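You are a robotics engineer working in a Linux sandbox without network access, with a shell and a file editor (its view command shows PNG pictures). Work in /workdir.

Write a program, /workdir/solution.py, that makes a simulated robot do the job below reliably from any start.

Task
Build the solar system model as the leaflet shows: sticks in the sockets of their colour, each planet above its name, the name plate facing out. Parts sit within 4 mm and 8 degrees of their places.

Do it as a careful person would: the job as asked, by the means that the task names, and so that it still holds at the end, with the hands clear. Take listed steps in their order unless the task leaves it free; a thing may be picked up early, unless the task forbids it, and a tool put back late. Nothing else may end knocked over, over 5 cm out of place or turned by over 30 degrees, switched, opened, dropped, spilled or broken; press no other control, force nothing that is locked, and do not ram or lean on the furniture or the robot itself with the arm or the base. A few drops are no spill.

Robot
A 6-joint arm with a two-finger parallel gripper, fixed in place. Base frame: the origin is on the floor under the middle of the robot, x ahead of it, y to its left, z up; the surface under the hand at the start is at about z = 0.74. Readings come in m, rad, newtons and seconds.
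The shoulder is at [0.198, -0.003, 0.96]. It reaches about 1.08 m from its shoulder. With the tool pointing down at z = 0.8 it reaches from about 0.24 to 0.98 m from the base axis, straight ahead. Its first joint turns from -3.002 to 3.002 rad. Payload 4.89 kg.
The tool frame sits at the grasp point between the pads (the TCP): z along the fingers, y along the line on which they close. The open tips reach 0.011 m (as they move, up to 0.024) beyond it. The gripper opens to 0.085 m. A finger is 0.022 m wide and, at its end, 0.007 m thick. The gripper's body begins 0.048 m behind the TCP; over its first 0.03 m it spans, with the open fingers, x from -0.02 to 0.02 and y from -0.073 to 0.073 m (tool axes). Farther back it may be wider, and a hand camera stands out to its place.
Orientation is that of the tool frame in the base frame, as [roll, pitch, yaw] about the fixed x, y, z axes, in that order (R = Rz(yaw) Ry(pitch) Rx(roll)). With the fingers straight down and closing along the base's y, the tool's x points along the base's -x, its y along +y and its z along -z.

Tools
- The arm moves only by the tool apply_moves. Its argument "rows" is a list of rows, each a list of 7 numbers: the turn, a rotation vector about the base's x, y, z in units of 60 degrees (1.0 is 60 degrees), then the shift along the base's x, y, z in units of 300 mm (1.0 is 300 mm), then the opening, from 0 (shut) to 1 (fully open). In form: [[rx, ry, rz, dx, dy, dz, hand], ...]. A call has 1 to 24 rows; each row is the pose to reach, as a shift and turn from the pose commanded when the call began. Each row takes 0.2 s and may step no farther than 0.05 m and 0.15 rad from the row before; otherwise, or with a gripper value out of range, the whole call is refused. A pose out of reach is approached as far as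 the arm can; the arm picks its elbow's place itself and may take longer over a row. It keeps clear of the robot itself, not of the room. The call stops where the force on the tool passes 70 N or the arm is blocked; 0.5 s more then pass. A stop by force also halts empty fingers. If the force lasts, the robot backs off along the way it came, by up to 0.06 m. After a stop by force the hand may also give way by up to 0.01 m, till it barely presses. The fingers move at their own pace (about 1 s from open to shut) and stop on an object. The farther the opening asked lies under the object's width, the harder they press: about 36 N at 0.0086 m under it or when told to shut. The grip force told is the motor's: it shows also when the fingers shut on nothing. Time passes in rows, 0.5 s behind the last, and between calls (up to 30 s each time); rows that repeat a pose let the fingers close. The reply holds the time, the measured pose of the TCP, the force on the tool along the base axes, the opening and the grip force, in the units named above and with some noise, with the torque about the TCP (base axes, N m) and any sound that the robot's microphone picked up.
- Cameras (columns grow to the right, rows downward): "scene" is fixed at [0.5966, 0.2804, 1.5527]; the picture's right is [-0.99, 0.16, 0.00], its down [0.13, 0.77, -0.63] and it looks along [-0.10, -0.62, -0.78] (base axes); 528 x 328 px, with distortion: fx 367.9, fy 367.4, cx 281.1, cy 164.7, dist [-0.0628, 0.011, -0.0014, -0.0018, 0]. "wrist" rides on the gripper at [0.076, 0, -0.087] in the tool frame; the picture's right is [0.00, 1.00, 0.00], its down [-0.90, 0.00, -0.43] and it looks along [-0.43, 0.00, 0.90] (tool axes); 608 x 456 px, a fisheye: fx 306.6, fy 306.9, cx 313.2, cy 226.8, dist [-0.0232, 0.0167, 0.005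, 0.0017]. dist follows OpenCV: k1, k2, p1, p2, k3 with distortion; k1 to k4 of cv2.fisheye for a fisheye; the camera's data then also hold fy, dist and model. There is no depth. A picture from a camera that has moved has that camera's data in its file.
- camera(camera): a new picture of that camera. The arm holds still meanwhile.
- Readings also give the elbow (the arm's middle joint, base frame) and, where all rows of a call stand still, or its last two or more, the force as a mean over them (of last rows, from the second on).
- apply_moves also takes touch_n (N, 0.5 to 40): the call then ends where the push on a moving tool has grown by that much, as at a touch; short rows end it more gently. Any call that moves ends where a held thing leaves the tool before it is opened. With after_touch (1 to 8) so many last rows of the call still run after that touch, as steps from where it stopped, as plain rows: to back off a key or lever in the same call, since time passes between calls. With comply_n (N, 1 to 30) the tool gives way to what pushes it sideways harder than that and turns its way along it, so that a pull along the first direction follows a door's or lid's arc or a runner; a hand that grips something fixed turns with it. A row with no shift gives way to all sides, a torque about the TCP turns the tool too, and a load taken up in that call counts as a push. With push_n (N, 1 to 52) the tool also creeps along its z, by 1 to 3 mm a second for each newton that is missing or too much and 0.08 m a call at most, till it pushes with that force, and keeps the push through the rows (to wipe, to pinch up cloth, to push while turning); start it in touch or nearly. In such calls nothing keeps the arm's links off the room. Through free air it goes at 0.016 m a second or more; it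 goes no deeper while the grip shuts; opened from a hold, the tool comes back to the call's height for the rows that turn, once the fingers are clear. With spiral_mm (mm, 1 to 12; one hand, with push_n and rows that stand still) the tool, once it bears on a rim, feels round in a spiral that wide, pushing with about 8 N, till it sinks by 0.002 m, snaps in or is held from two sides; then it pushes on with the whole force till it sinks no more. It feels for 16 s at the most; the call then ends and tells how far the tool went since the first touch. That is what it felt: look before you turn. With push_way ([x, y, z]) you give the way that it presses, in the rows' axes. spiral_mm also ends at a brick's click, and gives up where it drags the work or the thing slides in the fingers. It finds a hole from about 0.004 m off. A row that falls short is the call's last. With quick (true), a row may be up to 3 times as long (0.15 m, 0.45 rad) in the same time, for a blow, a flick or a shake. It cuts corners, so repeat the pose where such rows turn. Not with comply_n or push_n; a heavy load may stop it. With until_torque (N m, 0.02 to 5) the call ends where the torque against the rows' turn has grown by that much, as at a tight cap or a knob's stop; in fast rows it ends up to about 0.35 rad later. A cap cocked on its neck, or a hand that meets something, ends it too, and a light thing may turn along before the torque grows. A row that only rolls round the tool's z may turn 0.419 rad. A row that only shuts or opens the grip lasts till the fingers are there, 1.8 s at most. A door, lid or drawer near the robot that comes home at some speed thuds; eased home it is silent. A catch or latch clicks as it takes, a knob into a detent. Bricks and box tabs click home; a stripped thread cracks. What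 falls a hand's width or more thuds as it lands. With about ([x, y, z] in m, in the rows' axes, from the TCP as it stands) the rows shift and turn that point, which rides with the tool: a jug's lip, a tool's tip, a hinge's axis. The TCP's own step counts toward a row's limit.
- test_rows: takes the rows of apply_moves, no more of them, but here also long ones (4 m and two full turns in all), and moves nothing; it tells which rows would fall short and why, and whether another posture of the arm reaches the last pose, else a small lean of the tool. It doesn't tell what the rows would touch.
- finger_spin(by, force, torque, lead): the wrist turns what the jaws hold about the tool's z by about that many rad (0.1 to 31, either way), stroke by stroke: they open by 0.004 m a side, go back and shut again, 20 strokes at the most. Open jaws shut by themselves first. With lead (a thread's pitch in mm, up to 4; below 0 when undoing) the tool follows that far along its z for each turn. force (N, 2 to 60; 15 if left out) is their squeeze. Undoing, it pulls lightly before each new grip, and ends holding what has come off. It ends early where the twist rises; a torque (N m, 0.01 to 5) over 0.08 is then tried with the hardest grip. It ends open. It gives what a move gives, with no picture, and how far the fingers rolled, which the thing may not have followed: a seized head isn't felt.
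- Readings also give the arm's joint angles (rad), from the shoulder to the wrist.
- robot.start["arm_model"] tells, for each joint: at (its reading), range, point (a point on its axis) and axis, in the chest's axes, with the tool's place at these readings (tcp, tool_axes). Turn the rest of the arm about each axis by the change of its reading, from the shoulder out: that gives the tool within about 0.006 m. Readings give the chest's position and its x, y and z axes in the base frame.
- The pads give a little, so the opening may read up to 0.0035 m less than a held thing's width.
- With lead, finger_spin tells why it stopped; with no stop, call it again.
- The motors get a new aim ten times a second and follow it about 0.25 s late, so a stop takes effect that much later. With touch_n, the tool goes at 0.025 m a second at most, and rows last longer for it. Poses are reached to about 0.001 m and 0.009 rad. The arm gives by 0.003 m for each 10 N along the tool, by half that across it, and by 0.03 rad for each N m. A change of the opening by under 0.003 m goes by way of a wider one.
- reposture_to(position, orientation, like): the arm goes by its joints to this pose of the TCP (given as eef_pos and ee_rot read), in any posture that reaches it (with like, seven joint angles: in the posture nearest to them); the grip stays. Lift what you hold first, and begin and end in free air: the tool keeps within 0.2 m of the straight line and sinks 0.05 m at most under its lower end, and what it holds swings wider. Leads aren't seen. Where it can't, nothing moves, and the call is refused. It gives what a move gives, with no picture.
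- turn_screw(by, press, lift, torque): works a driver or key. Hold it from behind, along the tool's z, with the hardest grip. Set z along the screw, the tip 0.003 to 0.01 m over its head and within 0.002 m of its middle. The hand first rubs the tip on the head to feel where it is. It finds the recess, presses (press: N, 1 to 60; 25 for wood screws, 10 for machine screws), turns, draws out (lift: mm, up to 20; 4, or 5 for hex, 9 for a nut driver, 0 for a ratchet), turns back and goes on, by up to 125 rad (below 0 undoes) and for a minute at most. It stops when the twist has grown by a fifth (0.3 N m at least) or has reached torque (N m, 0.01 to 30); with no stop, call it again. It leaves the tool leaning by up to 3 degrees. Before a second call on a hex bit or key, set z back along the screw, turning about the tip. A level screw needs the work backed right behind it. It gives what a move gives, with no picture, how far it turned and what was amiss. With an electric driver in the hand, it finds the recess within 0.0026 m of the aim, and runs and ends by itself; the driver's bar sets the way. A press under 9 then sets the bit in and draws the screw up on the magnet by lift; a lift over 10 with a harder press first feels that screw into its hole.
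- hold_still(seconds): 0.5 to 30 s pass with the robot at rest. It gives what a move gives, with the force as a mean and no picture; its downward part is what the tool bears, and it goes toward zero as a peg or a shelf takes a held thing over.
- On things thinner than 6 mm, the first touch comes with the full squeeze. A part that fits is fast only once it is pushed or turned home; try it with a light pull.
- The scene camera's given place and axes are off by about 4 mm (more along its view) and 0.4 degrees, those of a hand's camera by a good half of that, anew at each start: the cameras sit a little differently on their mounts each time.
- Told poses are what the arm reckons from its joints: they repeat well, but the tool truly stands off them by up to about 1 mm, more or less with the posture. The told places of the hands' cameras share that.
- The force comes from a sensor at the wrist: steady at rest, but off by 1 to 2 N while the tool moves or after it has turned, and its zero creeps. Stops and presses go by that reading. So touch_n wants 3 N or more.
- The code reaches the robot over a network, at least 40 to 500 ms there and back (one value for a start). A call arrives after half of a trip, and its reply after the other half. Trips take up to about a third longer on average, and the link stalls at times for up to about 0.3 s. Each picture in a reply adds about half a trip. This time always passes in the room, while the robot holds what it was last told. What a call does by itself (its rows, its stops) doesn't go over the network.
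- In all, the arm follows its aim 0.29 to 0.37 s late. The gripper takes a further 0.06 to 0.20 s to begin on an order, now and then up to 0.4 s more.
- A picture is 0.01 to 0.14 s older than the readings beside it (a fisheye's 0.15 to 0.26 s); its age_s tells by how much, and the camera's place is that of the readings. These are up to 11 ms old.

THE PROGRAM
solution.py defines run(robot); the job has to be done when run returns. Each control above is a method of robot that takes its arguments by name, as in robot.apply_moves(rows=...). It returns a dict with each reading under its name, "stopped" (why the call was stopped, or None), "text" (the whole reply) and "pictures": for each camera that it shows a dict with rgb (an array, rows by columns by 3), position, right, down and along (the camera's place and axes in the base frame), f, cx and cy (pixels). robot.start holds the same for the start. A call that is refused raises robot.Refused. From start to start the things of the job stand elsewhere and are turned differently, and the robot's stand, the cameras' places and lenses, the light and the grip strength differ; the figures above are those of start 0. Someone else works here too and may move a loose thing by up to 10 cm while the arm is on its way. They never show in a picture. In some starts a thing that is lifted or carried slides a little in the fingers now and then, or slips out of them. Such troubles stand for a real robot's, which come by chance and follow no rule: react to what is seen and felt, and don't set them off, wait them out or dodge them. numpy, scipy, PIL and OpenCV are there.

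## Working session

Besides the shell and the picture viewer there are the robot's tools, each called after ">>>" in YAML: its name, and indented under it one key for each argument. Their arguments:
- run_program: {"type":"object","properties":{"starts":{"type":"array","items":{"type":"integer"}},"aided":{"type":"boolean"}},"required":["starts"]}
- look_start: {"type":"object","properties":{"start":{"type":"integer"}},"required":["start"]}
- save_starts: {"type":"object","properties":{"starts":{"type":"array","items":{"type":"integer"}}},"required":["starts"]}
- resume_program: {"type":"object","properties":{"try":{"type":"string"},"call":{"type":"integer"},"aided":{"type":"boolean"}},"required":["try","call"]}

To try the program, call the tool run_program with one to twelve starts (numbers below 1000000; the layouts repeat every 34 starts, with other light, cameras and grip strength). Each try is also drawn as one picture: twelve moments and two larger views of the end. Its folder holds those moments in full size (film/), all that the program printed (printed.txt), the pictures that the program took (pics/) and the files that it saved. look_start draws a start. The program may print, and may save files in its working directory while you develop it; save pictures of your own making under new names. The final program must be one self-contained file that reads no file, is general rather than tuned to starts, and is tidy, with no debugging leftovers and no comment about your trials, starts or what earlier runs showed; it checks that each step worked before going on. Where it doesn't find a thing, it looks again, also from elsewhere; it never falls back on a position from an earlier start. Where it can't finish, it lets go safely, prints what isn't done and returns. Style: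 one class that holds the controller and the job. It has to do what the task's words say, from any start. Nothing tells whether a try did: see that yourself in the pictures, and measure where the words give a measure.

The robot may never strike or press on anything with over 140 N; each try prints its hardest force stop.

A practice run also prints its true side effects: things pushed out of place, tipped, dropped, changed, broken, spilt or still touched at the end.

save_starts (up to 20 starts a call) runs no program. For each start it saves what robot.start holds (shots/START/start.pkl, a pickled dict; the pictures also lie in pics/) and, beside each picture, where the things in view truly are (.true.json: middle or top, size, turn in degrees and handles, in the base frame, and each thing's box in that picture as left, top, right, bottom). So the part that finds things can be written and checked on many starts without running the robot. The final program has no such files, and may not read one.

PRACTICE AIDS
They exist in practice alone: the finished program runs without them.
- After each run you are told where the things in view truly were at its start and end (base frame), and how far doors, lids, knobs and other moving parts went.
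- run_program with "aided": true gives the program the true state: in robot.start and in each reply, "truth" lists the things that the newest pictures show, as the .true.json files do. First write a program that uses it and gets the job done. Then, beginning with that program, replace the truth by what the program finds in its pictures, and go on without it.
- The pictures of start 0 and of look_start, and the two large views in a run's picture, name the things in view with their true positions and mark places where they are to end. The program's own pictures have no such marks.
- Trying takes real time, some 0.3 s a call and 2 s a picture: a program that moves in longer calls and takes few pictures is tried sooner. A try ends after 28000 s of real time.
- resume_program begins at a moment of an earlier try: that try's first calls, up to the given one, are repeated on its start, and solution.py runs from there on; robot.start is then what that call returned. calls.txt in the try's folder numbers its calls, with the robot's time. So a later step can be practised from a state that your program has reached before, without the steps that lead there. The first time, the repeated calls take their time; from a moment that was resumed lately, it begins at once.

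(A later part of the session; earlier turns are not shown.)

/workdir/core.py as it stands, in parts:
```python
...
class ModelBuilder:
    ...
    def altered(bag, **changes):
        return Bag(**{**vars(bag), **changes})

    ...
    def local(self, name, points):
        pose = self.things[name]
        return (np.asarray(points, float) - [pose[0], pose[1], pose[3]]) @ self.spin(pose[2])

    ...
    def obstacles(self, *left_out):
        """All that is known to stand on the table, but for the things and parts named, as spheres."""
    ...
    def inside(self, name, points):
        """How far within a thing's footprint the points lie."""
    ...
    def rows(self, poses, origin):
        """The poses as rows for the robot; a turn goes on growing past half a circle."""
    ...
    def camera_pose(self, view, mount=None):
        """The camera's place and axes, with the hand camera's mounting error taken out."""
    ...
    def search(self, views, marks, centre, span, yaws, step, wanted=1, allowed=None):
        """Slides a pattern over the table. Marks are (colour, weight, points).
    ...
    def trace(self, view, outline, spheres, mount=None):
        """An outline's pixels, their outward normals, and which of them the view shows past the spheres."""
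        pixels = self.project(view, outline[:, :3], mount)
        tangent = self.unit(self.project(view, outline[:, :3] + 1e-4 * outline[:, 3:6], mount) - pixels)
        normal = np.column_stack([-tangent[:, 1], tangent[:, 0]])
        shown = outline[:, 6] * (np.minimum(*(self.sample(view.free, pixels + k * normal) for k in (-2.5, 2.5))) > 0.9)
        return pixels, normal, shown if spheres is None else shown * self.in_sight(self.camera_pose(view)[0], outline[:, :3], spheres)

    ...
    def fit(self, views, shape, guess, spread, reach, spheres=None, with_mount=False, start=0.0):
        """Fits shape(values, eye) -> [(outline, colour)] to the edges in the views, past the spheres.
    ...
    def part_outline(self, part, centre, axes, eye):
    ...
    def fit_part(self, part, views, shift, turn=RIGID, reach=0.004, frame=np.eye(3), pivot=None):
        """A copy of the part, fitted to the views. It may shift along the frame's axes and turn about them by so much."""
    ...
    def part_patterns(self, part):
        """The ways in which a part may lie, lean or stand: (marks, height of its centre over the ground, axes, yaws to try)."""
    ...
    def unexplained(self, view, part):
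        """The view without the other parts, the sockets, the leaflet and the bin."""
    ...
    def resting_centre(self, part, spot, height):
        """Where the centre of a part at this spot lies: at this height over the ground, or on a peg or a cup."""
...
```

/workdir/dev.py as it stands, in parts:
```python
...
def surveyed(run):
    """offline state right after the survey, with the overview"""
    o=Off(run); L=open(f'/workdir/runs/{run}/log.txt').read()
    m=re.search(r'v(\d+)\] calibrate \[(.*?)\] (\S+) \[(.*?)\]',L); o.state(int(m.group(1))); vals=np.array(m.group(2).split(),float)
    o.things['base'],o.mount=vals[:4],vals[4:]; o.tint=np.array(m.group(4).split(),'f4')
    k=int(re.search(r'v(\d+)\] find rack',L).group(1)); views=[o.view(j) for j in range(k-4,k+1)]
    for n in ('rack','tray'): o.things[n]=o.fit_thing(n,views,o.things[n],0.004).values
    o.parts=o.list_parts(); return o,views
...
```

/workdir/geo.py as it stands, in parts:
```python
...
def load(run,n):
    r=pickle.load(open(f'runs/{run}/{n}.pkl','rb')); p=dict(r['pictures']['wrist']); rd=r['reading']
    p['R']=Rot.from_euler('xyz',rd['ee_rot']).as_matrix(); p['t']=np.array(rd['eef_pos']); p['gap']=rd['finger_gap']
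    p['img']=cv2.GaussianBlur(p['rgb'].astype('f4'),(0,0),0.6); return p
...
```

```bash
cd /workdir && cat src/70_hand.py
```

```text
    # ------------------------------------------------------------------ taking hold

    @staticmethod
    def grip_spots(part, axes):
        """Points of a part to have between the pads: rows of (point, how far the tips may pass it, whether it is near the top)."""
        along, _, axis = axes.T
        if part.kind == "stick":
            downs = [0.015] + [0.009, 0.003, *np.arange(0.023, part.half + 0.004, 0.008)] * int(abs(axis[2]) < 0.9)
            return [(part.centre + (part.half - down) * axis, min(0.018, 2 * part.half - 0.04), 0.005 < down < 0.02) for down in downs]
        if part.kind == "plate":
            others = [(part.centre + shift * along, 0.005, False) for shift in (0, 0.022, -0.022)]
            return [(part.centre + (part.half - 0.007) * axis, 0.012, True)] + others
        return [(part.centre - COLLAR_DROP * axis * (part.name == "Saturn"), 0.018 if part.kind == "ball" else 0.006, True)]

    def gripping_boxes(self, width, gap):
        """The room that the hand takes while it shuts from this gap to this width."""
        return np.vstack([self.hand_boxes(width), self.hand_boxes(gap)[:8]])

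    def grip_sides(self, part, axes):
        """The directions along which the pads meet a part squarely, each with the part's width that way."""
        def both_ways(direction, width):
            direction = self.unit(direction * [1, 1, abs(direction[2]) > 0.12])
            return [(direction, width), (-direction, width)] if abs(direction[2]) < 0.5 else []

        if part.kind == "plate":
            return [side for direction, width in zip(axes.T, PLATE) for side in both_ways(direction, width)]
        width = 2 * (COLLAR_RADIUS if part.name == "Saturn" else part.radius)
        level = [self.spin(np.arctan2(axes[1, 2], axes[0, 2]) + np.radians(angle))[:, 1] for angle in range(0, 360, 15)]
        sides = [(direction, width) for direction in level if self.rolls(part) or abs(axes[:, 2] @ direction) < 0.15]
        return sides + (both_ways(axes[:, 2], 2 * part.half) if part.kind == "stick" and part.half < 0.037 else [])

    @staticmethod
    def rolls(part):
        """Whether a part is round enough to roll any way."""
        return part.kind == "ball" and part.name != "Saturn"

    def ends_of_grip(self, part, tool, inner, tips, near_top):
        """What can be done with a part whose axes in the hand are these: rows of (cost, upward, direct).

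        Upward is the direction in the hand that will point up, and direct means straight to the part's place.
        Tips are the corners of a finger tip, from the part's centre. Only a grip near the top can stand a part up."""
        def lean(upward):
            pitch = np.arctan2(-upward[0], -upward[2])
            return abs(pitch) if PITCHES[0] - 0.03 < pitch < PITCHES[-1] + 0.03 and abs(upward[1]) < 0.3 else np.inf

        _, flat, axis = inner.T
        if part.kind != "ball" or part.axes[2, 2] > 0.999:
            ends = [(lean(axis), axis, True), (4 + lean(axis), axis, False)] if near_top else []
            if part.kind == "stick":
                flat = self.unit(np.cross(axis, [0, 1, 0]) if abs(axis[1]) < 0.3 else tool[2] * [1, 0, 1])
            if part.kind in ("stick", "plate"):
                ends += [(9 + 3 * lean(side) - 100 * min((tips @ side).min() + 0.003, 0), side, False) for side in (flat, -flat)]
            return [end for end in ends if end[0] < np.inf]
        pitches = np.linspace(PITCHES[0], PITCHES[-1], 96)
        upwards = np.column_stack([-np.sin(pitches), 0 * pitches, -np.cos(pitches)])
        tilts = np.arccos(np.clip(upwards @ axis, -1, 1))
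        upright = tilts < 0.6 * np.arcsin(FLAT_RADIUS / part.radius)
        on_cup = ~upright & self.rolls(part)
        hole_hidden, tips_too_low = tilts < 1.3, (upwards @ tips.T).min(1) < 0.0012 - part.radius
        costs = np.where(upright, 8 * tilts, 3 + 4 * tilts) + np.where(on_cup, 10 * hole_hidden, 99 * tips_too_low) + 0.5 * np.abs(pitches)
        return [(costs.min(), upwards[costs.argmin()], False)]

    def grips(self, part):
        """The ways to take hold of a part, as options."""
        options = []
        for axes in [part.axes] + [part.axes * [1, -1, -1]] * (part.kind in ("stick", "ring")):
            for across, width in self.grip_sides(part, axes):
                boxes = {gap: self.gripping_boxes(width, gap) for gap in (width + 0.012, width + 0.006)}
                heading, sag = np.arctan2(-across[0], across[1]), abs(across[2]) * (width / 2 + 0.012)
                roll = self.swing(self.spin(heading)[:, 1], across)
                for number, (spot, deepest, near_top) in enumerate(self.grip_spots(part, axes)):
                    spot = spot - across * ((spot - part.centre) @ across)
                    extra = 0.5 * (width > 0.06) + bool(number) * (0.3 + 10 * np.linalg.norm(spot - part.centre))
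                    for pitch in PITCHES if near_top else PITCHES[::2]:
                        tool = roll @ self.downward(heading, pitch)
                        for aside, depth, penalty in self.pad_spots(part, spot - sag * UP, deepest, pitch):
                            position = spot - tool @ [aside, 0, self.finger_reach(width) - depth]
                            tips = (spot - part.centre) @ tool + [(edge - aside, 0, depth) for edge in (-PAD_HALF, PAD_HALF)]
                            for cost, upward, direct in self.ends_of_grip(part, tool, tool.T @ axes, tips, near_top):
                                held = Bag(part=part, centre=(part.centre - position) @ tool, axes=tool.T @ axes, width=width,
                                           spot=(spot - position) @ tool, upward=upward, direct=direct)
                                cost += abs(pitch) + penalty + extra
                                options += [Bag(position=position, axes=tool, boxes=boxes[gap], gap=gap, held=held, cost=cost + 0.7 * rank)
                                            for rank, gap in enumerate(boxes)]
        return options

    def pad_spots(self, part, spot, deepest, pitch):
        """Where on the pads a point can be taken with the tips above the ground: rows of (from the middle, from the tip, cost)."""
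        height, slope = spot[2] - self.ground(spot) - 0.0012, abs(np.sin(pitch)) + 1e-9
        from_edge = PAD_HALF if part.kind == "ball" else np.clip(height / (2 * slope), 0, PAD_HALF)
        aside, most = np.sign(pitch) * (PAD_HALF - from_edge), min(deepest, (height - from_edge * slope) / np.cos(pitch))
        if most > 0.005:
            return [(aside, most, 0.0), (aside, 0.004, 0.8)] + [(aside, (most + 0.004) / 2, 0.3)] * int(most > 0.01)
        return [(aside, most, 0.0)] if most > (0.0035 if part.kind == "ball" else 0.0003) else []

    def usable_grips(self, part, grips):
        """The grips, best first, that clear the table and let the hand get to the part's place too."""
        spheres = self.obstacles(part.name)
        for grip in self.ranked(grips, spheres):
            if self.headroom(grip.position, grip.axes, grip.boxes) > 0.001:
                if not grip.held.direct or next(self.ranked(self.seat_options(grip.held), spheres), None):
                    yield grip

    def strokes(self, part, spheres):
        """Pushes on the end of a lying stick that bring it more into the open: rows of (gain, end, direction of the stick, stroke)."""
        around = spheres[spheres[:, 2] + spheres[:, 3] > part.centre[2]]

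        def room(a, b):
            return (np.linalg.norm(np.linspace(a, b, 12)[:, None, :2] - around[:, :2], axis=2) - around[:, 3]).min(1)

        strokes = []
        for axis in (part.axes[:, 2], -part.axes[:, 2]):
            end, far, along = part.centre - part.half * axis, part.centre + part.half * axis, self.unit(axis * [1, 1, 0])
            before = room(end, far)
            for angle, length in product((-0.6, -0.3, 0, 0.3, 0.6), (0.025, 0.04, 0.06)):
                stroke = length * self.spin(angle) @ along
                new_far = end + along * (stroke @ along + np.sqrt(4 * part.half ** 2 - (length * np.sin(angle)) ** 2))
                after = room(end + stroke, new_far)
                free = min(after.min(), room(far, new_far).min()) > min(before.min(), part.radius) - 0.003
                if free and self.inside("table", np.array([end + stroke, new_far])).min() > 0.03:
                    strokes.append((min(after.max(), 0.05) - before.max(), end, along, stroke))
        return [stroke for stroke in strokes if stroke[0] > 0.008]

    def nudge(self, part):
        """Pushes a lying stick into the open with the shut fingers. Tells whether there was a way to."""
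        spheres, boxes, options = self.obstacles(part.name), self.hand_boxes(0), []
        for gain, end, along, stroke in self.strokes(part, spheres) if part.kind == "stick" and abs(part.axes[2, 2]) < 0.3 else []:
            for quarter, share in product(range(4), (-1, -0.5, 0, 0.5, 1)):
                axes = self.downward(np.arctan2(along[1], along[0]) + quarter * np.pi / 2)
                deep, wide = (0.0075, PAD_HALF) if quarter % 2 else (PAD_HALF, 0.0075)
                position = end - (deep + 0.005) * along + share * (wide - 0.001) * np.cross(UP, along)
                position[2] = max(self.ground(end) + 0.002, end[2] - part.radius) + self.finger_reach(0)
                way = np.linspace(position, position + stroke, 7)
                if all(self.clearance(spot, axes, boxes, spheres) > 0.001 and self.headroom(spot, axes, boxes) > 0.001 for spot in way):
                    options.append(Bag(position=position, axes=axes, gap=0, boxes=boxes, cost=abs(share) - 200 * gain, stroke=stroke))
        option = self.go_over(self.ranked(options, spheres, ample=0.003), 0.03)
        if option is None:
            return False
        self.note("nudge", part.name, option.position, option.stroke, option.room)
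        if self.slide(option.position, step=0.004, rest=1, touch_n=4):
            self.slide(option.position + option.stroke, step=0.003, touch_n=4)
            part.centre = part.centre + 0.7 * (self.position - option.position)
            self.slide(self.position - 0.003 * self.unit(option.stroke))
        self.slide(self.position + 0.03 * UP, step=0.008)
        return True

    def overhangs(self, other, part):
        """Whether the other part would be lifted along with this one."""
        upper, lower = self.part_spheres(other)[:, None], self.part_spheres(part)
        apart = np.linalg.norm(upper[..., :2] - lower[:, :2], axis=2) - upper[..., 3] - lower[:, 3]
        return other.kind != "stick" and ((apart < -0.003) & (upper[..., 2] > lower[:, 2] + lower[:, 3])).any()

    def blockers(self, part):
        """The fewest parts that have to go before this one can be taken, the last in the leaflet first."""
        near = [other for other in self.parts
                if other is not part and other.centre is not None and np.linalg.norm(other.centre - part.centre) < 0.3]
        grips, choices = self.grips(part), [(0, [])]
        if not any(self.usable_grips(part, grips)):
            fixed = self.obstacles(*(other.name for other in self.parts))
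            grips = [grip for grip in grips if not grip.held.direct and self.headroom(grip.position, grip.axes, grip.boxes) > 0.001]
            choices = [(grip.cost, [other for other in near if self.room(grip, self.part_spheres(other)) < 0.003])
                       for grip in islice(self.ranked(grips, fixed), 0, 1500, 3)] or choices

        def with_load(others):
            names = {other.name for other in near if self.overhangs(other, part)} | {other.name for other in others}
            for other in self.parts:
                if other.done and self.support(other) and self.support(other).name in names:
                    names.add(other.name)
            return [other for other in reversed(self.parts) if other.name in names]

        return with_load(min(choices, key=lambda choice: choice[0] + 5 * len(with_load(choice[1])))[1])

    def level_axes(self):
        """The tool's axes with its lean taken out."""
        return self.swing(self.axes[:, 2], -UP) @ self.axes

    def measure_below(self, part):
        """Measures the part under the open hand. Gives it as it lies now, or None if it is not where it was."""
        view, turn = self.look(), (0.01, 0.01, 0.03)
        alone = self.fit_part(part, [view], (0.003, 0.003, 0.0002), turn, 0.006)
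        self.note("  hover", alone.centre, alone.centre - part.centre, alone.axes[:, 2], alone.share, alone.contrast)
        if not part.views:
            return alone if self.is_seen(alone) and np.linalg.norm(alone.centre - part.centre) < 0.004 else None
        joint = self.fit_part(part, part.views + [view] * 2, (0.002,) * 3, turn, 0.002)
        here = self.fit_part(joint, [view], (0.0003,) * 3, reach=0.001)
        self.note("  joint", joint.centre - part.centre, joint.share, here.share, here.contrast)
        agreed = self.is_seen(alone) and np.linalg.norm(alone.centre - joint.centre) < 0.0012
        seen = self.is_seen(here) or self.is_glimpsed(here) and joint.share > 0.6
        return joint if agreed or seen and here.share > alone.share - 0.2 else None

    def reach_down(self, position, axes, to_ground):
        """Lowers the open hand to a grip; for a thin part, until the finger tips feel the ground. Tells whether it got there."""
        self.slide(np.append(position[:2], self.position[2]), axes)
        if self.slide(position + 0.004 * to_ground * UP, axes, step=0.005, touch_n=6) and to_ground:
            if not self.slide(position - 0.003 * UP, axes, step=0.0007, touch_n=3):
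                self.note("  ground", self.position - position, self.reading["wrist_force"])
                self.slide(self.position + 0.0004 * UP, axes)
        self.note("  at grip", self.position - position, self.reading["wrist_force"])
        return self.position[2] < position[2] + 0.002

    def pick(self, part):
        """Takes hold of a part and lifts it clear. Tells whether it is in the hand."""
        grip = self.go_over(self.usable_grips(part, self.grips(part)), 0.034 + (part.radius if part.kind == "ball" else 0.018))
        if grip is None:
            return False
        self.note("grip", part.name, grip.position, self.lean_and_heading(grip.position, grip.axes), "room", grip.room, "gap", grip.gap, "direct", grip.held.direct, grip.held.upward)
        fitted = self.measure_below(part)
        if fitted is None:
            return False
        change = fitted.axes @ part.axes.T
        spot = grip.position + grip.axes @ grip.held.spot
        position = grip.position + fitted.centre + change @ (spot - part.centre) - spot
        axes = self.spin(self.turn_vector(change)[2]) @ grip.axes
        inner = axes.T @ change @ grip.axes @ grip.held.axes
        part.centre, part.axes = fitted.centre, fitted.axes
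        if self.reach_down(position, axes, spot[2] - self.ground(spot) < 0.007):
            self.set_opening(0)
            self.note("  shut", self.reading["finger_gap"], self.reading["wrist_force"])
            if max(grip.held.width - 0.004, 0.002) < self.reading["finger_gap"] < grip.held.width + 0.002:
                self.held = self.squared(self.altered(grip.held, centre=(part.centre - self.position) @ self.axes, axes=inner))
            else:
                self.set_opening(grip.gap)
        part.views, part.kept = [], False
        self.slide(self.position + 0.025 * UP, step=0.008)
        return self.still_holding()

    def squared(self, held):
        """How a part sits once the pads have centred it and turned it flat against them."""
        if held.part.kind != "ball":
            lever, axis = (held.centre - held.spot) @ held.axes, held.axes[:, 2]
            if held.part.kind == "plate" or abs(axis[1]) > 0.7:
                axis = held.axes[:, np.abs(held.axes[1]).argmax()]
            held.axes = self.swing(axis, self.unit(axis * ([0, 1, 0] if abs(axis[1]) > 0.7 else [1, 0, 1]))) @ held.axes
            held.centre = held.spot + held.axes @ lever
        held.centre[1] = 0.0
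        return held

    def is_held(self, part):
        return self.held is not None and self.held.part.name == part.name

    def in_hand(self):
        """The held part, with its pose brought up to date."""
        part = self.held.part
        part.centre, part.axes = self.position + self.axes @ self.held.centre, self.axes @ self.held.axes
        return part

    def still_holding(self):
        if self.held is not None and self.reading["finger_gap"] < max(self.held.width - 0.006, 0.0015):
            self.note("lost", self.in_hand().name, self.position)
            self.lose()
        return self.held is not None

    def lose(self):
        """Notes that the held part has left the hand, to lie somewhere under it."""
        part = self.in_hand()
        part.centre[2] = self.ground(part.centre) + part.radius
        self.held = None

    def measure_held(self, view):
        """Measures how the held part sits between the fingers now; it may have slid down. Tells whether it was seen there."""
        part, held = self.in_hand(), self.held
        pivot, turn = self.position + self.axes @ held.spot, (0.008, 0.015, 0.005)
        firm, slid = (self.fit_part(self.altered(part, centre=part.centre - down * UP), [view], (0.0006, 0.0006, spread), turn,
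                                    frame=self.level_axes(), pivot=pivot) for down, spread in ((0, 0.0015), (0.014, 0.008)))
        fitted = slid if slid.share + slid.contrast > firm.share + firm.contrast + 0.12 else firm
        self.note("  held", (fitted.centre - part.centre) @ self.axes, self.turn_vector(fitted.axes @ part.axes.T) @ self.axes, fitted.share, fitted.contrast, "|", firm.share + firm.contrast, slid.share + slid.contrast)
        if fitted.share + max(fitted.contrast, 0) < 0.55:
            return False
        held.centre, held.axes = (fitted.centre - self.position) @ self.axes, self.axes.T @ fitted.axes
        return True

    # ------------------------------------------------------------------ putting down

    def support(self, part):
        """The part that this one rests on in the model; None for the base."""
        kind = dict(ball="stick", ring="ball").get(part.kind)
        return next((other for other in self.parts if other.kind == kind and other.seat == part.seat), None)

    def seat(self, part):
        """Where a part belongs, and how far it sinks from where it may first touch."""
        base, under = self.things["base"], self.support(part)
        if part.kind == "stick":
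            return self.place_in(base, self.socket_spot(part.seat, SOCKET_FLOOR_Z + part.half)), RIM_Z - SOCKET_FLOOR_Z
        if part.kind == "plate":
            return self.place_in(base, [0, SLOT_Y, SOCKET_FLOOR_Z + part.half]), SLOT_Z - SOCKET_FLOOR_Z
        if part.kind == "ring":
            return self.seat(under)[0], 0.012
        depth = BALLS[part.name][2]
        return self.seat(under)[0] + (under.half + part.half - depth) * UP, depth

    def aim(self, part):
        """A part's place, allowing for how its support stands."""
        centre, under = self.seat(part)[0], self.support(part)
        if under is None:
            return centre
        return centre + under.centre - self.seat(under)[0] + (under.kind == "stick") * under.half * (under.axes[:, 2] - UP)

    def carrying_pose(self, held, centre, axes):
        """The tool's pose nearest to these axes that has the held part upright at this place."""
        if held.part.kind == "plate":
            axes = self.spin(self.things["base"][2]) @ held.axes.T
        else:
            axes = self.swing(axes @ held.axes[:, 2], UP) @ axes
        return centre - axes @ held.centre, axes

    def seat_options(self, held):
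        centre = self.seat(held.part)[0]
        boxes = self.gripping_boxes(held.width, held.width + 0.008)
        headings = [0] if held.part.kind == "plate" else np.radians(np.arange(0, 360, 15))
        pitch = np.arctan2(-held.axes[0, 2], -held.axes[2, 2])
        poses = [self.carrying_pose(held, centre, self.downward(heading, pitch)) for heading in headings]
        return [Bag(position=position, axes=axes, gap=0, boxes=boxes, cost=0) for position, axes in poses]

    def measure_support(self, part, view):
        """Measures the base and what the part is to rest on. Tells whether they are where they were."""
        fit = self.fit([view], lambda x, eye: self.thing_outline("base", x, eye), self.things["base"],
                       [0.002, 0.002, 0.01, 0.0001], 0.003, self.part_spheres(self.in_hand()))
        self.note("  base", fit.values - self.things["base"], fit.share)
        under = self.support(part)
        if fit.share > 0.5 and (under is None or np.linalg.norm((fit.values - self.things["base"])[:3] * [1, 1, 0.1]) > 0.001):
            self.move_thing("base", fit.values)
        if under is None:
            return fit.share > 0.5
        fitted = self.fit_seated(under, [view])
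        self.note("  support", fitted.centre - under.centre, fitted.axes[:, 2], fitted.share, fitted.contrast)
        if self.is_seen(fitted):
            under.centre, under.axes = fitted.centre, fitted.axes
        return self.is_seen(fitted)

    def fit_seated(self, part, views):
        """Fits a part that sits in the model, where a stick may lean a little in its socket."""
        if part.kind == "stick":
            return self.fit_part(part, views, (0.0007, 0.0007, 0.0002), (0.012, 0.012, 0.001), pivot=part.centre - part.half * part.axes[:, 2])
        return self.fit_part(part, views, (0.002, 0.002, 0.0005), (0.03,) * 3)

    def press_home(self, position, axes, entry):
        """Lowers the held part into its place, trying beside it where it meets a rim. Tells whether it went in."""
        for aim in position + TRIALS @ self.level_axes()[:, :2].T:
            self.slide(np.append(aim[:2], self.position[2]), axes, step=0.005, rest=1)
            if self.position[2] > aim[2] + entry + 0.008:
                self.slide(aim + (entry + 0.003) * UP, axes, step=0.005, touch_n=5)
            self.note("  over", self.position - position - entry * UP, self.turn_vector(self.axes @ axes.T))
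            self.slide(aim - 0.004 * UP, axes, step=0.002, touch_n=4)
            self.note("  touch", self.position - position, self.reading["wrist_force"])
            before, left = np.inf, self.position[2] - position[2]
            while self.still_holding() and 0.0015 < left < before - 0.0015:
                self.follow([(self.position, self.axes)], rest=6, push_n=8, push_way=[0, 0, -1])
                self.note("  push", self.position - position, self.reading["wrist_force"])
                before, left = left, self.position[2] - position[2]
            if not self.still_holding():
                return False
            if left < 0.45 * entry:
                self.slide(self.position + 0.0005 * UP)
                return True
            self.slide(self.position + max(0.005, entry + 0.003 - left) * UP, axes, step=0.005)
        return False

    def let_go(self):
        """Opens the hand a little and lifts it off the part."""
        part, width = self.in_hand(), self.held.width
        self.held = None
        self.set_opening(width + 0.008)
        top = self.part_spheres(part)[:, 2:].sum(1).max()
        self.slide(np.append(self.position[:2], max(top + 0.05, self.position[2] + 0.02)), step=0.012, rest=2)

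    def insert(self, part):
        """Puts the held part in its place and lets go. Tells whether that was done."""
        for _ in range(2):
            entry = self.seat(part)[1]
            rise = entry + 0.022 + dict(stick=0.018 + 0.5 * part.half + part.radius, ball=part.radius, ring=0.01, plate=0)[part.kind]
            option = self.go_over(self.ranked(self.seat_options(self.held), self.obstacles()), rise)
            if option is None or not self.still_holding():
                return False
            self.note("seat", part.name, option.position, self.lean_and_heading(option.position, option.axes), "room", option.room)
            view = self.look()
            if not self.measure_held(view):
                return False
            position, axes = self.carrying_pose(self.held, self.aim(part) + rise * UP, self.axes)
            if position[2] > self.position[2] + 0.004 and self.slide(position, axes, step=0.01, rest=2):
                view = self.look()
            if self.measure_support(part, view):
                position, axes = self.carrying_pose(self.held, self.aim(part), self.axes)
                if self.press_home(position, axes, entry):
                    self.let_go()
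                    return True
                self.slide(position + rise * UP, axes, step=0.01)
            else:
                self.look_again()
            if not self.still_holding():
                return False
        return False

    def free_spots(self, height):
        """Places so high over the bare table with room all round, near the hand and well within reach, each with a cost."""
        places = self.plane(self.things["table"], 30, 0.02, TABLE_Z + height).reshape(-1, 3)
        places = places[self.inside("table", places) > 0.08]
        spheres = np.vstack([self.part_spheres(part) for part in self.parts if part.centre is not None and part is not self.held.part])
        room = (np.linalg.norm(places[:, None, :2] - spheres[:, :2], axis=2) - spheres[:, 3]).min(1)
        for name in self.things.keys() - {"table"}:
            room = np.minimum(room, -self.inside(name, places) + 0.025 * (name in ("rack", "tray")))
        reach = np.linalg.norm(places[:, :2] - self.arm.hub[:2], axis=1)
        cost = (30 * np.maximum(0.09 - room, 0) + 10 * np.maximum(np.abs(reach - 0.58) - 0.17, 0) + 100 * (room < 0.05)
                + 1.5 * np.linalg.norm(places[:, :2] - self.position[:2], axis=1))
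        spots = []
        for _ in range(5):
            spots.append((places[cost.argmin()], cost.min()))
            cost[np.linalg.norm(places - spots[-1][0], axis=1) < 0.06] = np.inf
        return spots

    def leaves_handy(self, option):
        """Whether the held part, if let go at this pose, can be taken again nearly as well as with nothing around it."""
        part = self.altered(self.held.part, centre=option.position + option.axes @ self.held.centre, axes=option.axes @ self.held.axes)
        if part.kind == "ball":
            part.axes = self.settled(part, part.axes[:, 2])
        grips = self.grips(part)
        least = min((grip.cost for grip in grips), default=0)
        return any(self.usable_grips(part, [grip for grip in grips if grip.cost < least + 0.6]))

    def free_cups(self):
        """The held ball's places on the empty cups of the rack, each with a cost."""
        ball, spheres = self.held.part, self.obstacles(*self.things)
        rooms = [(centre, (np.linalg.norm(spheres[:, :3] - centre, axis=1) - spheres[:, 3]).min(initial=1.0)) for centre in self.on_cups(ball)]
        return [(centre, 20 * max(0.09 - room, 0) + 1000 * (centre[2] - CUP_Z - ball.radius))
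                for centre, room in rooms if room > ball.radius + 0.012]

    def set_down(self, use_cups):
        """Stands the held part on a free place, turned as its grip was meant for; a ball that would roll goes on a cup."""
        held, options = self.held, []
        tool = self.downward(0, np.arctan2(-held.upward[0], -held.upward[2]))
        tool = self.swing(tool @ held.upward, UP) @ tool
        boxes = self.gripping_boxes(held.width, held.width + 0.008)
        unsteady = self.rolls(held.part) and self.settled(held.part, tool @ held.axes[:, 2])[2, 2] < 0.999
        cups = self.free_cups() if use_cups and unsteady else []
        for centre, cost in cups or self.free_spots(self.height_of(held.part, tool @ held.axes)):
            for heading in np.radians(np.arange(0, 360, 20)):
                axes = self.spin(heading) @ tool
                options.append(Bag(position=centre - axes @ held.centre, axes=axes, gap=0, boxes=boxes, cost=cost))
        options = list(islice(self.ranked(options, self.obstacles(), 0.001 if cups else 0.005, 0.03), 60))
        option = self.go_over(filter(self.leaves_handy, options), 0.02) or self.held and self.go_over(options, 0.02)
        if option is None:
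            return False
        self.note("set down", held.part.name, bool(cups), option.position, self.lean_and_heading(option.position, option.axes), option.room, tool @ held.axes[:, 2])
        lowest = option.position - min(0.006, self.headroom(option.position, option.axes, boxes) - 0.001) * UP
        self.slide(lowest + 0.01 * UP, step=0.004, touch_n=4)
        untouched = self.slide(lowest, step=0.001, touch_n=3)
        self.note("  down", self.position - option.position, self.reading["wrist_force"], untouched)
        if not self.still_holding() or cups and untouched:
            return False
        self.let_go()
        return True
```

```bash
cd /workdir && cat dev.py natsol.py devsol.py ed.py mk.sh fin.py sm.sh pl.sh t9.py t26.py; ls; ls runs 2>/dev/null | tail -30; df -h . | tail -1
```

```text
import sys,os,time,pickle; sys.path.insert(0,'/workdir')
import numpy as np
from core import *
np.set_printoptions(precision=4,suppress=True,linewidth=200)
def fmt(w):
    if isinstance(w,(float,np.floating)): return f'{w:.4f}'
    return str(w)
def light(parts,held):
    new={id(p):Bag(**{**vars(p),'views':[getattr(v,'id',v) for v in getattr(p,'views',[])]}) for p in parts}
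    return dict(parts=list(new.values()),held=held and Bag(**{**vars(held),'part':new.get(id(held.part),held.part)}))
class DevB(ModelBuilder):
    def __init__(s,robot):
        s.nv=0; s.t0=time.time(); os.makedirs('views',exist_ok=True); s.logf=open('log.txt','w'); super().__init__(robot)
    def note(s,*w): print(f"[{s.reading['clock']:.0f}s v{s.nv-1}]",*map(fmt,w),file=s.logf,flush=True)
    def make_view(s,picture,on_hand):
        v=super().make_view(picture,on_hand); v.id=s.nv
        rd={k:x for k,x in s.reading.items() if k not in('pictures',)}
        pickle.dump(dict(picture=picture,on_hand=on_hand,reading=rd,mount=s.mount,tint=s.tint,things=s.things,**light(s.parts,s.held)),open(f'views/{s.nv}.pkl','wb')); s.nv+=1
        return v
    def follow(s,poses,rest=0,**o):
        ok=super().follow(poses,rest,**o)
        known=('clock','eef_pos','ee_rot','wrist_force','moment','finger_gap','gripper_force','joint angles','elbow','joints allow','chest','mean force')
        ex=[l[:150] for l in s.reading['text'].split('\n') if not l.startswith(known) and 'as much as was asked' not in l]
        if ex: s.note('   reply',ex)
        return ok
    def reachable(s,poses):
        ok=super().reachable(poses)
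        if not ok: s.note('   unreachable',poses[-1][0])
        return ok
class Off(ModelBuilder):
    """offline replay"""
    def __init__(s,run,k=None):
        s.run=run; st=pickle.load(open('/workdir/shots/0/start.pkl','rb')); super().__init__(Bag(start=st)); s.quiet=False
        if k is not None: s.state(k)
    def note(s,*w):
        if not s.quiet: print(*map(fmt,w))
    def raw(s,k): return pickle.load(open(f'/workdir/runs/{s.run}/views/{k}.pkl','rb'))
    def state(s,k):
        d=s.raw(k); s.mount,s.tint,s.things,s.parts,s.held,s.reading=d['mount'],d['tint'],d['things'],d['parts'],d['held'],d['reading']
    def part(s,name):
        p=[p for p in s.parts if p.name==name][0]; p.views=[s.view(v) if isinstance(v,int) else v for v in p.views]; return p
    def view(s,k):
        d=s.raw(k); old=s.reading; s.reading=d['reading']; v=s.make_view(d['picture'],d['on_hand']); v.id=k; s.reading=old; return v
    def count(s): return len(os.listdir(f'/workdir/runs/{s.run}/views'))
    def draw(s,v,pts=(),scale=1,crop=None,mask=False):
        im=v.lens['rgb'][...,::-1].copy()
        if mask: im[v.free<0.5]=im[v.free<0.5]//2+np.array([90,0,0],'uint8')
        im=cv2.resize(im,None,fx=scale,fy=scale,interpolation=cv2.INTER_CUBIC)
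        for P in pts:
            if P.shape[1]>6: P=P[P[:,6]>0]
            for u in s.project(v,P[:,:3]): cv2.circle(im,tuple(np.clip(np.round((u+.5)*scale-.5),-99,9999).astype(int)),1 if scale>1.4 else 0,(255,0,255),-1)
        if crop is not None:
            c,w=crop; u=(s.project(v,np.array(c))+.5)*scale; im=cv2.getRectSubPix(im,(w,w),tuple(map(float,u)))
        return im
def truth_lines(t):
    return [f"{x['name']} {np.array(x['centre'])} tilt {x.get('tilt')} yaw {x.get('yaw')} z {x.get('foot_top_z')}" for x in t]
class Abort(BaseException): pass
class DevT(DevB):
    """also logs the truth nearest to the part in work"""
    cur=None; only=None; cap=1500; partcap=300; stop=True; tp=None
    def go(s,**k):
        vars(s).update(k)
        try: s.build()
        except Abort as e: print('ABORT',e); s.note('ABORT',e)
    drops={}; armed=None
    def travel(s,*a,**k):
        if s.held and s.drops.get(s.held.part.name): s.armed=s.held.part.name
        try: return super().travel(*a,**k)
        finally: s.armed=None
    def follow(s,poses,*a,**k):
        if time.time()-s.t0>s.cap: raise Abort('cap')
        if s.tp and time.time()-s.tp>s.partcap: raise Abort('part cap')
        if s.armed:
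            f=s.drops[s.armed].pop(0); s.armed=None
            if f is not None:
                far=np.array([np.linalg.norm((p[0]-poses[-1][0])[:2]) for p in poses]); n=max(1,int(np.argmax(far<=f))-1)
                head,tail=poses[:max(0,n-8)],poses[max(0,n-8):n+3]
                if head: super().follow(head)
                rows=s.rows(tail,head[-1] if head else (s.position,s.axes))
                for r in rows[min(n,8)-1:]: r[6]=min(1,(s.held.width+0.008)/FULL_GAP)
                s.reading=s.robot.apply_moves(rows=rows+[rows[-1]]*3); s.set_opening(0); s.note('DROP',s.held.part.name,s.position); return False
        return super().follow(poses,*a,**k)
    def install(s,part):
        if s.only is not None and not any(o==part.name or o==part.kind or (o==part.seat and part.kind!='ring') for o in s.only): return
        s.cur=part; s.tp=time.time(); s.note('=== install',part.name); super().install(part); s.note('=== end',part.name,part.done,'real',round(time.time()-s.t0)); s.tp=None
        if s.stop and not part.done: raise Abort('failed '+part.name)
    def look(s,camera='wrist'):
        r=s.robot.camera(camera=camera); v=s.make_view(r['pictures'][camera],camera=='wrist'); t=r.get('truth')
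        if t and s.cur is not None and s.cur.centre is not None:
            c=s.position+s.axes@s.held.centre if s.held else s.cur.centre
            k=min(t,key=lambda x:np.linalg.norm(np.array(x['centre'])-c))
            if np.linalg.norm(np.array(k['centre'])-c)<0.02 and str(k)!=getattr(s,'lastt',0): s.note('      truth',truth_lines([k])[0]); s.lastt=str(k)
        return v
import re
NAMES=dict(grey='Mercury',red='Mars',cream='Venus',blue='Earth',brown='Jupiter',yellow='Saturn',teal='Uranus')
def surveyed(run):
    """offline state right after the survey, with the overview"""
    o=Off(run); L=open(f'/workdir/runs/{run}/log.txt').read()
    m=re.search(r'v(\d+)\] calibrate \[(.*?)\] (\S+) \[(.*?)\]',L); o.state(int(m.group(1))); vals=np.array(m.group(2).split(),float)
    o.things['base'],o.mount=vals[:4],vals[4:]; o.tint=np.array(m.group(4).split(),'f4')
    k=int(re.search(r'v(\d+)\] find rack',L).group(1)); views=[o.view(j) for j in range(k-4,k+1)]
    for n in ('rack','tray'): o.things[n]=o.fit_thing(n,views,o.things[n],0.004).values
    o.parts=o.list_parts(); return o,views
def sets():
    import glob
    out=[]
    for f in sorted(glob.glob('/workdir/runs/013_*/log.txt')):
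        for m in re.finditer(r'SET (\w+) (\d+) (\d+) (\w+)',open(f).read()):
            out.append((f.split('/')[-2],m.group(1),int(m.group(2)),int(m.group(3)),None if m.group(4)=='None' else int(m.group(4))))
    return out
def allsets():
    return sets()+[('010_start0',n,a,b+1,0) for n,a,b in (('Mars',124,128),('Mercury',132,136),('Earth',140,144),('Saturn',234,238),('Jupiter',352,356),('Neptune',370,374),('Uranus',492,495),('Sun',849,853))]+[('011_start0','Saturn',53,58,0)]
import sys; sys.path.insert(0,'/workdir')
from dev import *
def run(robot):
    DevT(robot).go(cap=2600, partcap=900, stop=False)
import sys; sys.path.insert(0,'/workdir')
from dev import *
def run(robot):
    rng=np.random.default_rng(int(robot.start['pictures']['scene']['rgb'].sum()))
    names=["Mercury","Venus","Jupiter","Uranus","ring","white stick of Sun","Sun","name plate"]
    DevT(robot).go(cap=3000, partcap=600, stop=False, drops={n:[rng.uniform(0.02,0.14)] for n in names})
def sub(f,a,b,n=1):
    p='/workdir/src/'+f if not f.startswith('/') else f; s=open(p).read()
    assert s.count(a)>=1,(f,a)
    assert n==0 or s.count(a)==n,(f,a,s.count(a))
    open(p,'w').write(s.replace(a,b))
def method(f,name,new):
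    """replace a whole method"""
    import re
    p='/workdir/src/'+f; s=open(p).read()
    m=re.search(r'(    @\w+\n)?    def '+name+r'\(.*?(?=\n\n+    (?:def |@|# ---|# Out)|\n*\Z)',s,re.S)
    assert m,name
    open(p,'w').write(s[:m.start()]+new.strip('\n')+s[m.end():])
#!/bin/bash
cd /workdir; cat src/[0-9]*.py > core.py; python3 -c "import core"
"""core.py -> self-contained final program without the notes"""
import re,sys
s=open('/workdir/core.py').read()
s=re.sub(r'\n\n    def note\(self, \*what\):\n        pass\n?','\n',s)
s=re.sub(r'\n *self\.note\(.*','',s)
s=re.sub(r'\n{3,}(    [#@d])',r'\n\n\1',s)
s=re.sub(r'([^\n])\n(    # -----)',r'\1\n\n\2',s)
compile(s,'solution.py','exec'); open(sys.argv[1] if len(sys.argv)>1 else '/workdir/solution.py','w').write(s)
print(len(s.split('\n')),'lines; longest',max(map(len,s.split('\n'))))
#!/bin/bash
# one-line summaries: time per part and unusual events
for r in "$@"; do python3 - $r <<'P'
import re,sys
L=open(f'/workdir/runs/{sys.argv[1]}/log.txt').read().split('\n'); out=[]; cur=None
for l in L:
    m=re.match(r'\[(\d+)s v(-?\d+)\] (.*)',l)
    if not m: continue
    t,w=int(m.group(1)),m.group(3)
    if w.startswith('=== install'): cur=dict(t=t,n=w[12:],g=0,sd=0,touch=0,ev=[],chk=0)
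    elif cur is not None:
        if w.startswith('grip'): cur['g']+=1
        elif w.startswith('set down'): cur['sd']+=1
        elif w.startswith('  touch'): cur['touch']+=1
        elif w.startswith('check'): cur['chk']+=1
        elif w.startswith('find rack'): cur['ev'].append('look')
        elif w.split()[0] in('lost','DROP','nudge','clear','ABORT'): cur['ev'].append(w.split()[0])
        elif w.startswith('   reply') and 'touch' not in w and 'push' not in w.lower() and 'click' not in w: cur['ev'].append('R:'+w[11:50])
        elif w.startswith('=== end'):
            ok='True' in w
            if not ok or cur['g']!=1 or cur['touch']!=1 or cur['ev'] or cur['chk']!=1: out.append(f"  {cur['n']}@{cur['t']} {t-cur['t']}s {'ok' if ok else 'FAIL'} grips{cur['g']} down{cur['sd']} touch{cur['touch']} chk{cur['chk']} {' '.join(cur['ev'])}")
            cur=None
print(sys.argv[1],t,'s'); print('\n'.join(out))
P
done
#!/bin/bash
# log of one part: pl.sh RUN NAME [nth] [lines]
awk -v N="$2" -v K="${3:-1}" 'index($0,"=== install " N){n++} n==K{print} n==K&&index($0,"=== end"){exit}' runs/$1/log.txt | grep -v "\] find \|unreachable\|candidate\|marks\|  base \|  over " | sed 's/array//; s/np.float64//; s/  */ /g' | cut -c1-175 | head -${4:-60}
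from dev import *
import sys
from multiprocessing import Pool
def one(run):
    o,views=surveyed(run); log=[]; o.note=lambda *w: log.append(w)
    t=o.raw(0)['reading'].get('truth',[]); out=[]
    for p in o.parts:
        if p.centre is None:
            log.clear(); o.find_part(p,views,o.things['table'],0.62)
            c=sorted([w for w in log],key=lambda w:-w[-1]); far=[w[-1] for w in c if np.linalg.norm(w[2]-c[0][2])>0.03]
            x=[x for x in t if 'planet' in x['name'] and NAMES.get(x['name'].split()[0])==p.name]
            e=np.linalg.norm(np.array(x[0]['centre'])-p.centre) if x and p.centre is not None else -.001
            
            if p.name=='Mercury': out.append(str([o.local('table',w[2])[:2].round(2).tolist() for w in c[:3]]))
            out.append(f"{p.name[:3]} e{e*1000:.0f} {c[0][-1]:.2f}/{far[0] if far else 0:.2f}")
    return run+' '+'|'.join(out)
if __name__=='__main__':
    with Pool(2) as P:
        for r in P.map(one,sys.argv[1:]): print(r)
# replays ball studies
from dev import *
import re,sys
rows=[]
for run in sorted(os.listdir('runs')):
    if run[:3]<'018' or not os.path.exists(f'runs/{run}/log.txt'): continue
    seqs=[]
    for l in open(f'runs/{run}/log.txt'):
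        m=re.match(r'\[\d+s v(\d+)\]   refit (\w+) (\d) \[(.*?)\] \[(.*?)\] (\w+) (\S+)',l)
        if m:
            k,name,n=int(m.group(1)),m.group(2),int(m.group(3))
            if n==1: seqs.append(dict(name=name,ks=[],hover=None))
            seqs[-1]['ks'].append(k); seqs[-1].update(c=np.array(m.group(4).split(),float),a=np.array(m.group(5).split(),float),sure=m.group(6),share=float(m.group(7)))
        m=re.match(r'\[\d+s v(\d+)\]   hover',l)
        if m and seqs and int(m.group(1))==seqs[-1]['ks'][-1]+1: seqs[-1]['hover']=int(m.group(1))
    for s in seqs:
        if s['hover'] is None or (len(sys.argv)>1 and s['name'] not in sys.argv[1:]): continue
        o=Off(run); o.state(s['ks'][0]); o.quiet=True; p=[p for p in o.parts if p.name==s['name']][0]; vs=[]; t=time.time()
        for k in s['ks']:
            vs.append(o.view(k)); f,sure=o.refit(p,vs)
        t=time.time()-t
        h=o.fit_part(p,[o.view(s['hover'])],(0.003,0.003,0.0002))
        rest=o.resting_centre(p,p.centre,p.half if p.axes[2,2]>0.999 else p.radius)[2]
        ang=np.degrees(np.arccos(np.clip(p.axes[:,2]@s['a']/np.linalg.norm(s['a']),-1,1)))
        d=np.linalg.norm(p.centre-s['c'])*1000; hs=np.linalg.norm(h.centre-p.centre)*1000
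        rows.append((f.share,hs,(p.centre[2]-rest)*1000,t))
        if d>1 or hs>1.2 or ang>5 or f.share<0.5 or str(sure)!=s['sure']: print(run,s['ks'][0],len(vs),s['name'],'moved %.1f ang %.0f share %.2f->%.2f dz %.1f hover %.1f %.2f'%(d,ang,s['share'],f.share,rows[-1][2],hs,h.share),s['sure'],sure,flush=True)
print(len(rows)); print(np.percentile(np.array(rows),[2,10,50,90,98],axis=0))
__pycache__
cal0.npy
cases.pkl
core.py
core_023.py
dev.py
devlib.py
devsol.py
e1.py
e2.py
ed.py
fin.py
final_test.py
geo.py
lg.sh
mk.sh
natsol.py
pics
pl.sh
runs
shots
slim.py
sm.sh
solution.py
src
start0
t1.py
t10.py
t11.py
t12.py
t13.py
t14.py
t15.py
t16.py
t17.py
t18.py
t19.py
t2.py
t20.py
t21.py
t22.py
t23.py
t24.py
t25.py
t26.py
t27.py
t28.py
t29.py
t3.py
t4.py
t5.py
t6.py
t7.py
t8.py
t9.py
v
vw.py
013_start24
013_start26
013_start28
013_start4
013_start6
013_start9
014_start24
014_start4
015_start4
016_start4
017_start15
017_start4
018_start1
018_start3
019_start41
019_start46
020_start47
020_start50
021_start12
021_start50
022_start44
022_start58
023_start107
023_start110
023_start117
023_start58
024_start104
024_start107
024_start117
024_start122
/dev/vda        252G  8.5G   73G  11% /
```

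```bash
cd /workdir && ls runs | tr '\n' ' '; echo; time python3 t9.py $(ls runs | awk '$0>="013"') 2>&1 | cut -c1-260
```

```text
002_start1 004_start0 005_start24 006_start0 007_start0 008_start0 009_start14 009_start2 010_start0 011_start0 012_start10 012_start11 012_start19 012_start24 012_start26 012_start28 012_start4 012_start6 012_start8 012_start9 013_start10 013_start24 013_start26 013_start28 013_start4 013_start6 013_start9 014_start24 014_start4 015_start4 016_start4 017_start15 017_start4 018_start1 018_start3 019_start41 019_start46 020_start47 020_start50 021_start12 021_start50 022_start44 022_start58 023_start107 023_start110 023_start117 023_start58 024_start104 024_start107 024_start117 024_start122 
multiprocessing.pool.RemoteTraceback: 
"""
Traceback (most recent call last):
  File "/workdir/t9.py", line 5, in one
    o,views=surveyed(run); log=[]; o.note=lambda *w: log.append(w)
            ~~~~~~~~^^^^^
  File "/workdir/dev.py", line 99, in surveyed
    m=re.search(r'v(\d+)\] calibrate \[(.*?)\] (\S+) \[(.*?)\]',L); o.state(int(m.group(1))); vals=np.array(m.group(2).split(),float)
                                                                                ^^^^^^^
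AttributeError: 'NoneType' object has no attribute 'group'
"""

The above exception was the direct cause of the following exception:

Traceback (most recent call last):
  File "/workdir/t9.py", line 19, in <module>
    for r in P.map(one,sys.argv[1:]): print(r)
             ~~~~~^^^^^^^^^^^^^^^^^^
AttributeError: 'NoneType' object has no attribute 'group'
real	1m35.054s
user	2m45.360s
sys	0m5.674s
```

```bash
cd /workdir && cat > t30.py <<'E'
# candidates of the survey, snapped and not
from dev import *
import sys,re,json,glob
from multiprocessing import Pool
def truth(layout):
    out={}
    for f in glob.glob(f'/workdir/shots/{layout}/pics/*.true.json')+glob.glob(f'/workdir/shots/{layout}/*.true.json'):
        d=json.load(open(f)); d=d if isinstance(d,list) else d.get('things',d)
        for x in d:
            if 'planet' in x['name']: out[x['name']]=x
    return out
def one(run):
    try: o,views=surveyed(run)
    except Exception as e: return run,None
    o.quiet=True; rows=[]
    for p in o.parts:
        if p.centre is None:
            def allowed(places):
                free=o.inside('table',places)>0.015
                for n in o.things.keys()&{'leaflet','bin'}: free&=o.inside(n,places)<-0.004
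                return free
            masked=[o.unexplained(v,p) for v in views]
            (marks,height,axes,yaws),=o.part_patterns(p); cs=[]
            for pose,score in o.search(masked,marks,o.things['table'],0.62,yaws,0.004,6,allowed):
                if score<0.05: continue
                g=o.altered(p,centre=o.resting_centre(p,pose,height),axes=np.eye(3))
                near=sorted(views,key=lambda v:np.linalg.norm(o.camera_pose(v)[0]-g.centre))[:3]
                f=o.fit_part(g,near,(0.005,0.005,0.001),(0.1,)*3,0.006)
                sp=o.obstacles(p.name); sp=sp[(np.linalg.norm(sp[:,:3]-g.centre,axis=1)<0.2)&(sp[:,2]>g.centre[2]-p.radius)]
                vis=[o.trace(v,o.part_outline(p,f.centre,f.axes,o.camera_pose(v)[0]),sp)[2].sum() for v in near]
                n=o.fit(near,lambda x,eye:[(o.part_outline(p,g.centre+x,g.axes,eye),p.colour)],np.zeros(3),(0.005,0.005,0.001),0.006,sp)
                cs.append(dict(c=f.centre,loc=o.local('table',f.centre),tray=float(o.inside('tray',f.centre)),score=score,share=f.share,con=f.contrast,vis=vis,nshare=n.share,ncon=n.contrast,nc=g.centre+n.values))
            rows.append((p.name,cs))
            best=max(cs,key=lambda c:c['nshare']*(c['score']+max(c['ncon'],0))); p.centre=best['c']
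    return run,rows
if __name__=='__main__':
    with Pool(2) as P: R=P.map(one,sys.argv[1:],1)
    pickle.dump(R,open('cands.pkl','wb'))
E
time python3 t30.py $(ls runs | awk '$0>="012"'); ls shots/5 shots/5/pics; python3 -c "
import json,glob
f=glob.glob('/workdir/shots/5/**/*scene*.true.json',recursive=True)[0]; d=json.load(open(f)); print(type(d)); print(str(d)[:900])"
```

```text
shots/5:
pics
start.pkl

shots/5/pics:
000_scene.json
000_scene.png
000_scene.true.json
000_wrist.json
000_wrist.png
000_wrist.true.json
<class 'dict'>
{'time_s': 0.0, 'things': [{'name': 'starry model base', 'centre': [0.408, 0.173, 0.759], 'size': [0.27, 0.27, 0.038], 'yaw': -90.0, 'tilt': 0, 'foot_top_z': [0.74, 0.778], 'box': [228, 173, 342, 252]}, {'name': 'red stick', 'centre': [0.423, 0.405, 0.773], 'size': [0.008, 0.008, 0.05], 'yaw': -89.0, 'tilt': 0, 'foot_top_z': [0.748, 0.798], 'box': [212, 250, 217, 265]}, {'name': 'grey planet', 'centre': [0.503, -0.303, 0.75], 'size': [0.022, 0.021, 0.02], 'yaw': -177.0, 'tilt': 153, 'foot_top_z': [0.735, 0.765], 'box': [336, 116, 342, 123]}, {'name': 'yellow stick', 'centre': [0.477, 0.456, 0.783], 'size': [0.008, 0.008, 0.07], 'yaw': -89.0, 'tilt': 0, 'foot_top_z': [0.748, 0.818], 'box': [171, 247, 179, 269]}, {'name': 'cream planet', 'centre': [0.498, -0.179, 0.761], 'size': [0.028, 0.028, 0.026], 'yaw': -175.0, 'tilt': 0, 'foot_top_z': [0.748, 0.774], 'box': [318, 128, 327, 137]}, {'nmultiprocessing.pool.RemoteTraceback: 
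"""
Traceback (most recent call last):
  File "/workdir/t30.py", line 30, in one
    vis=[o.trace(v,o.part_outline(p,f.centre,f.axes,o.camera_pose(v)[0]),sp)[2].sum() for v in near]
                   ~~~~~~~~~~~~~~^^^^^^^^^^^^^^^^^^^^^^^^^^^^^^^^^^^^^^^
  File "/workdir/core.py", line 946, in part_outline
    facing = axis if (eye - part.centre) @ part.axes[:, 2] > 0 else -axis
                      ~~~~^~~~~~~~~~~~~
TypeError: unsupported operand type(s) for -: 'float' and 'NoneType'
"""

The above exception was the direct cause of the following exception:

Traceback (most recent call last):
  File "/workdir/t30.py", line 37, in <module>
    with Pool(2) as P: R=P.map(one,sys.argv[1:],1)
                         ~~~~~^^^^^^^^^^^^^^^^^^^^
TypeError: unsupported operand type(s) for -: 'float' and 'NoneType'

real	0m16.652s
user	0m30.690s
sys	0m1.147s
```

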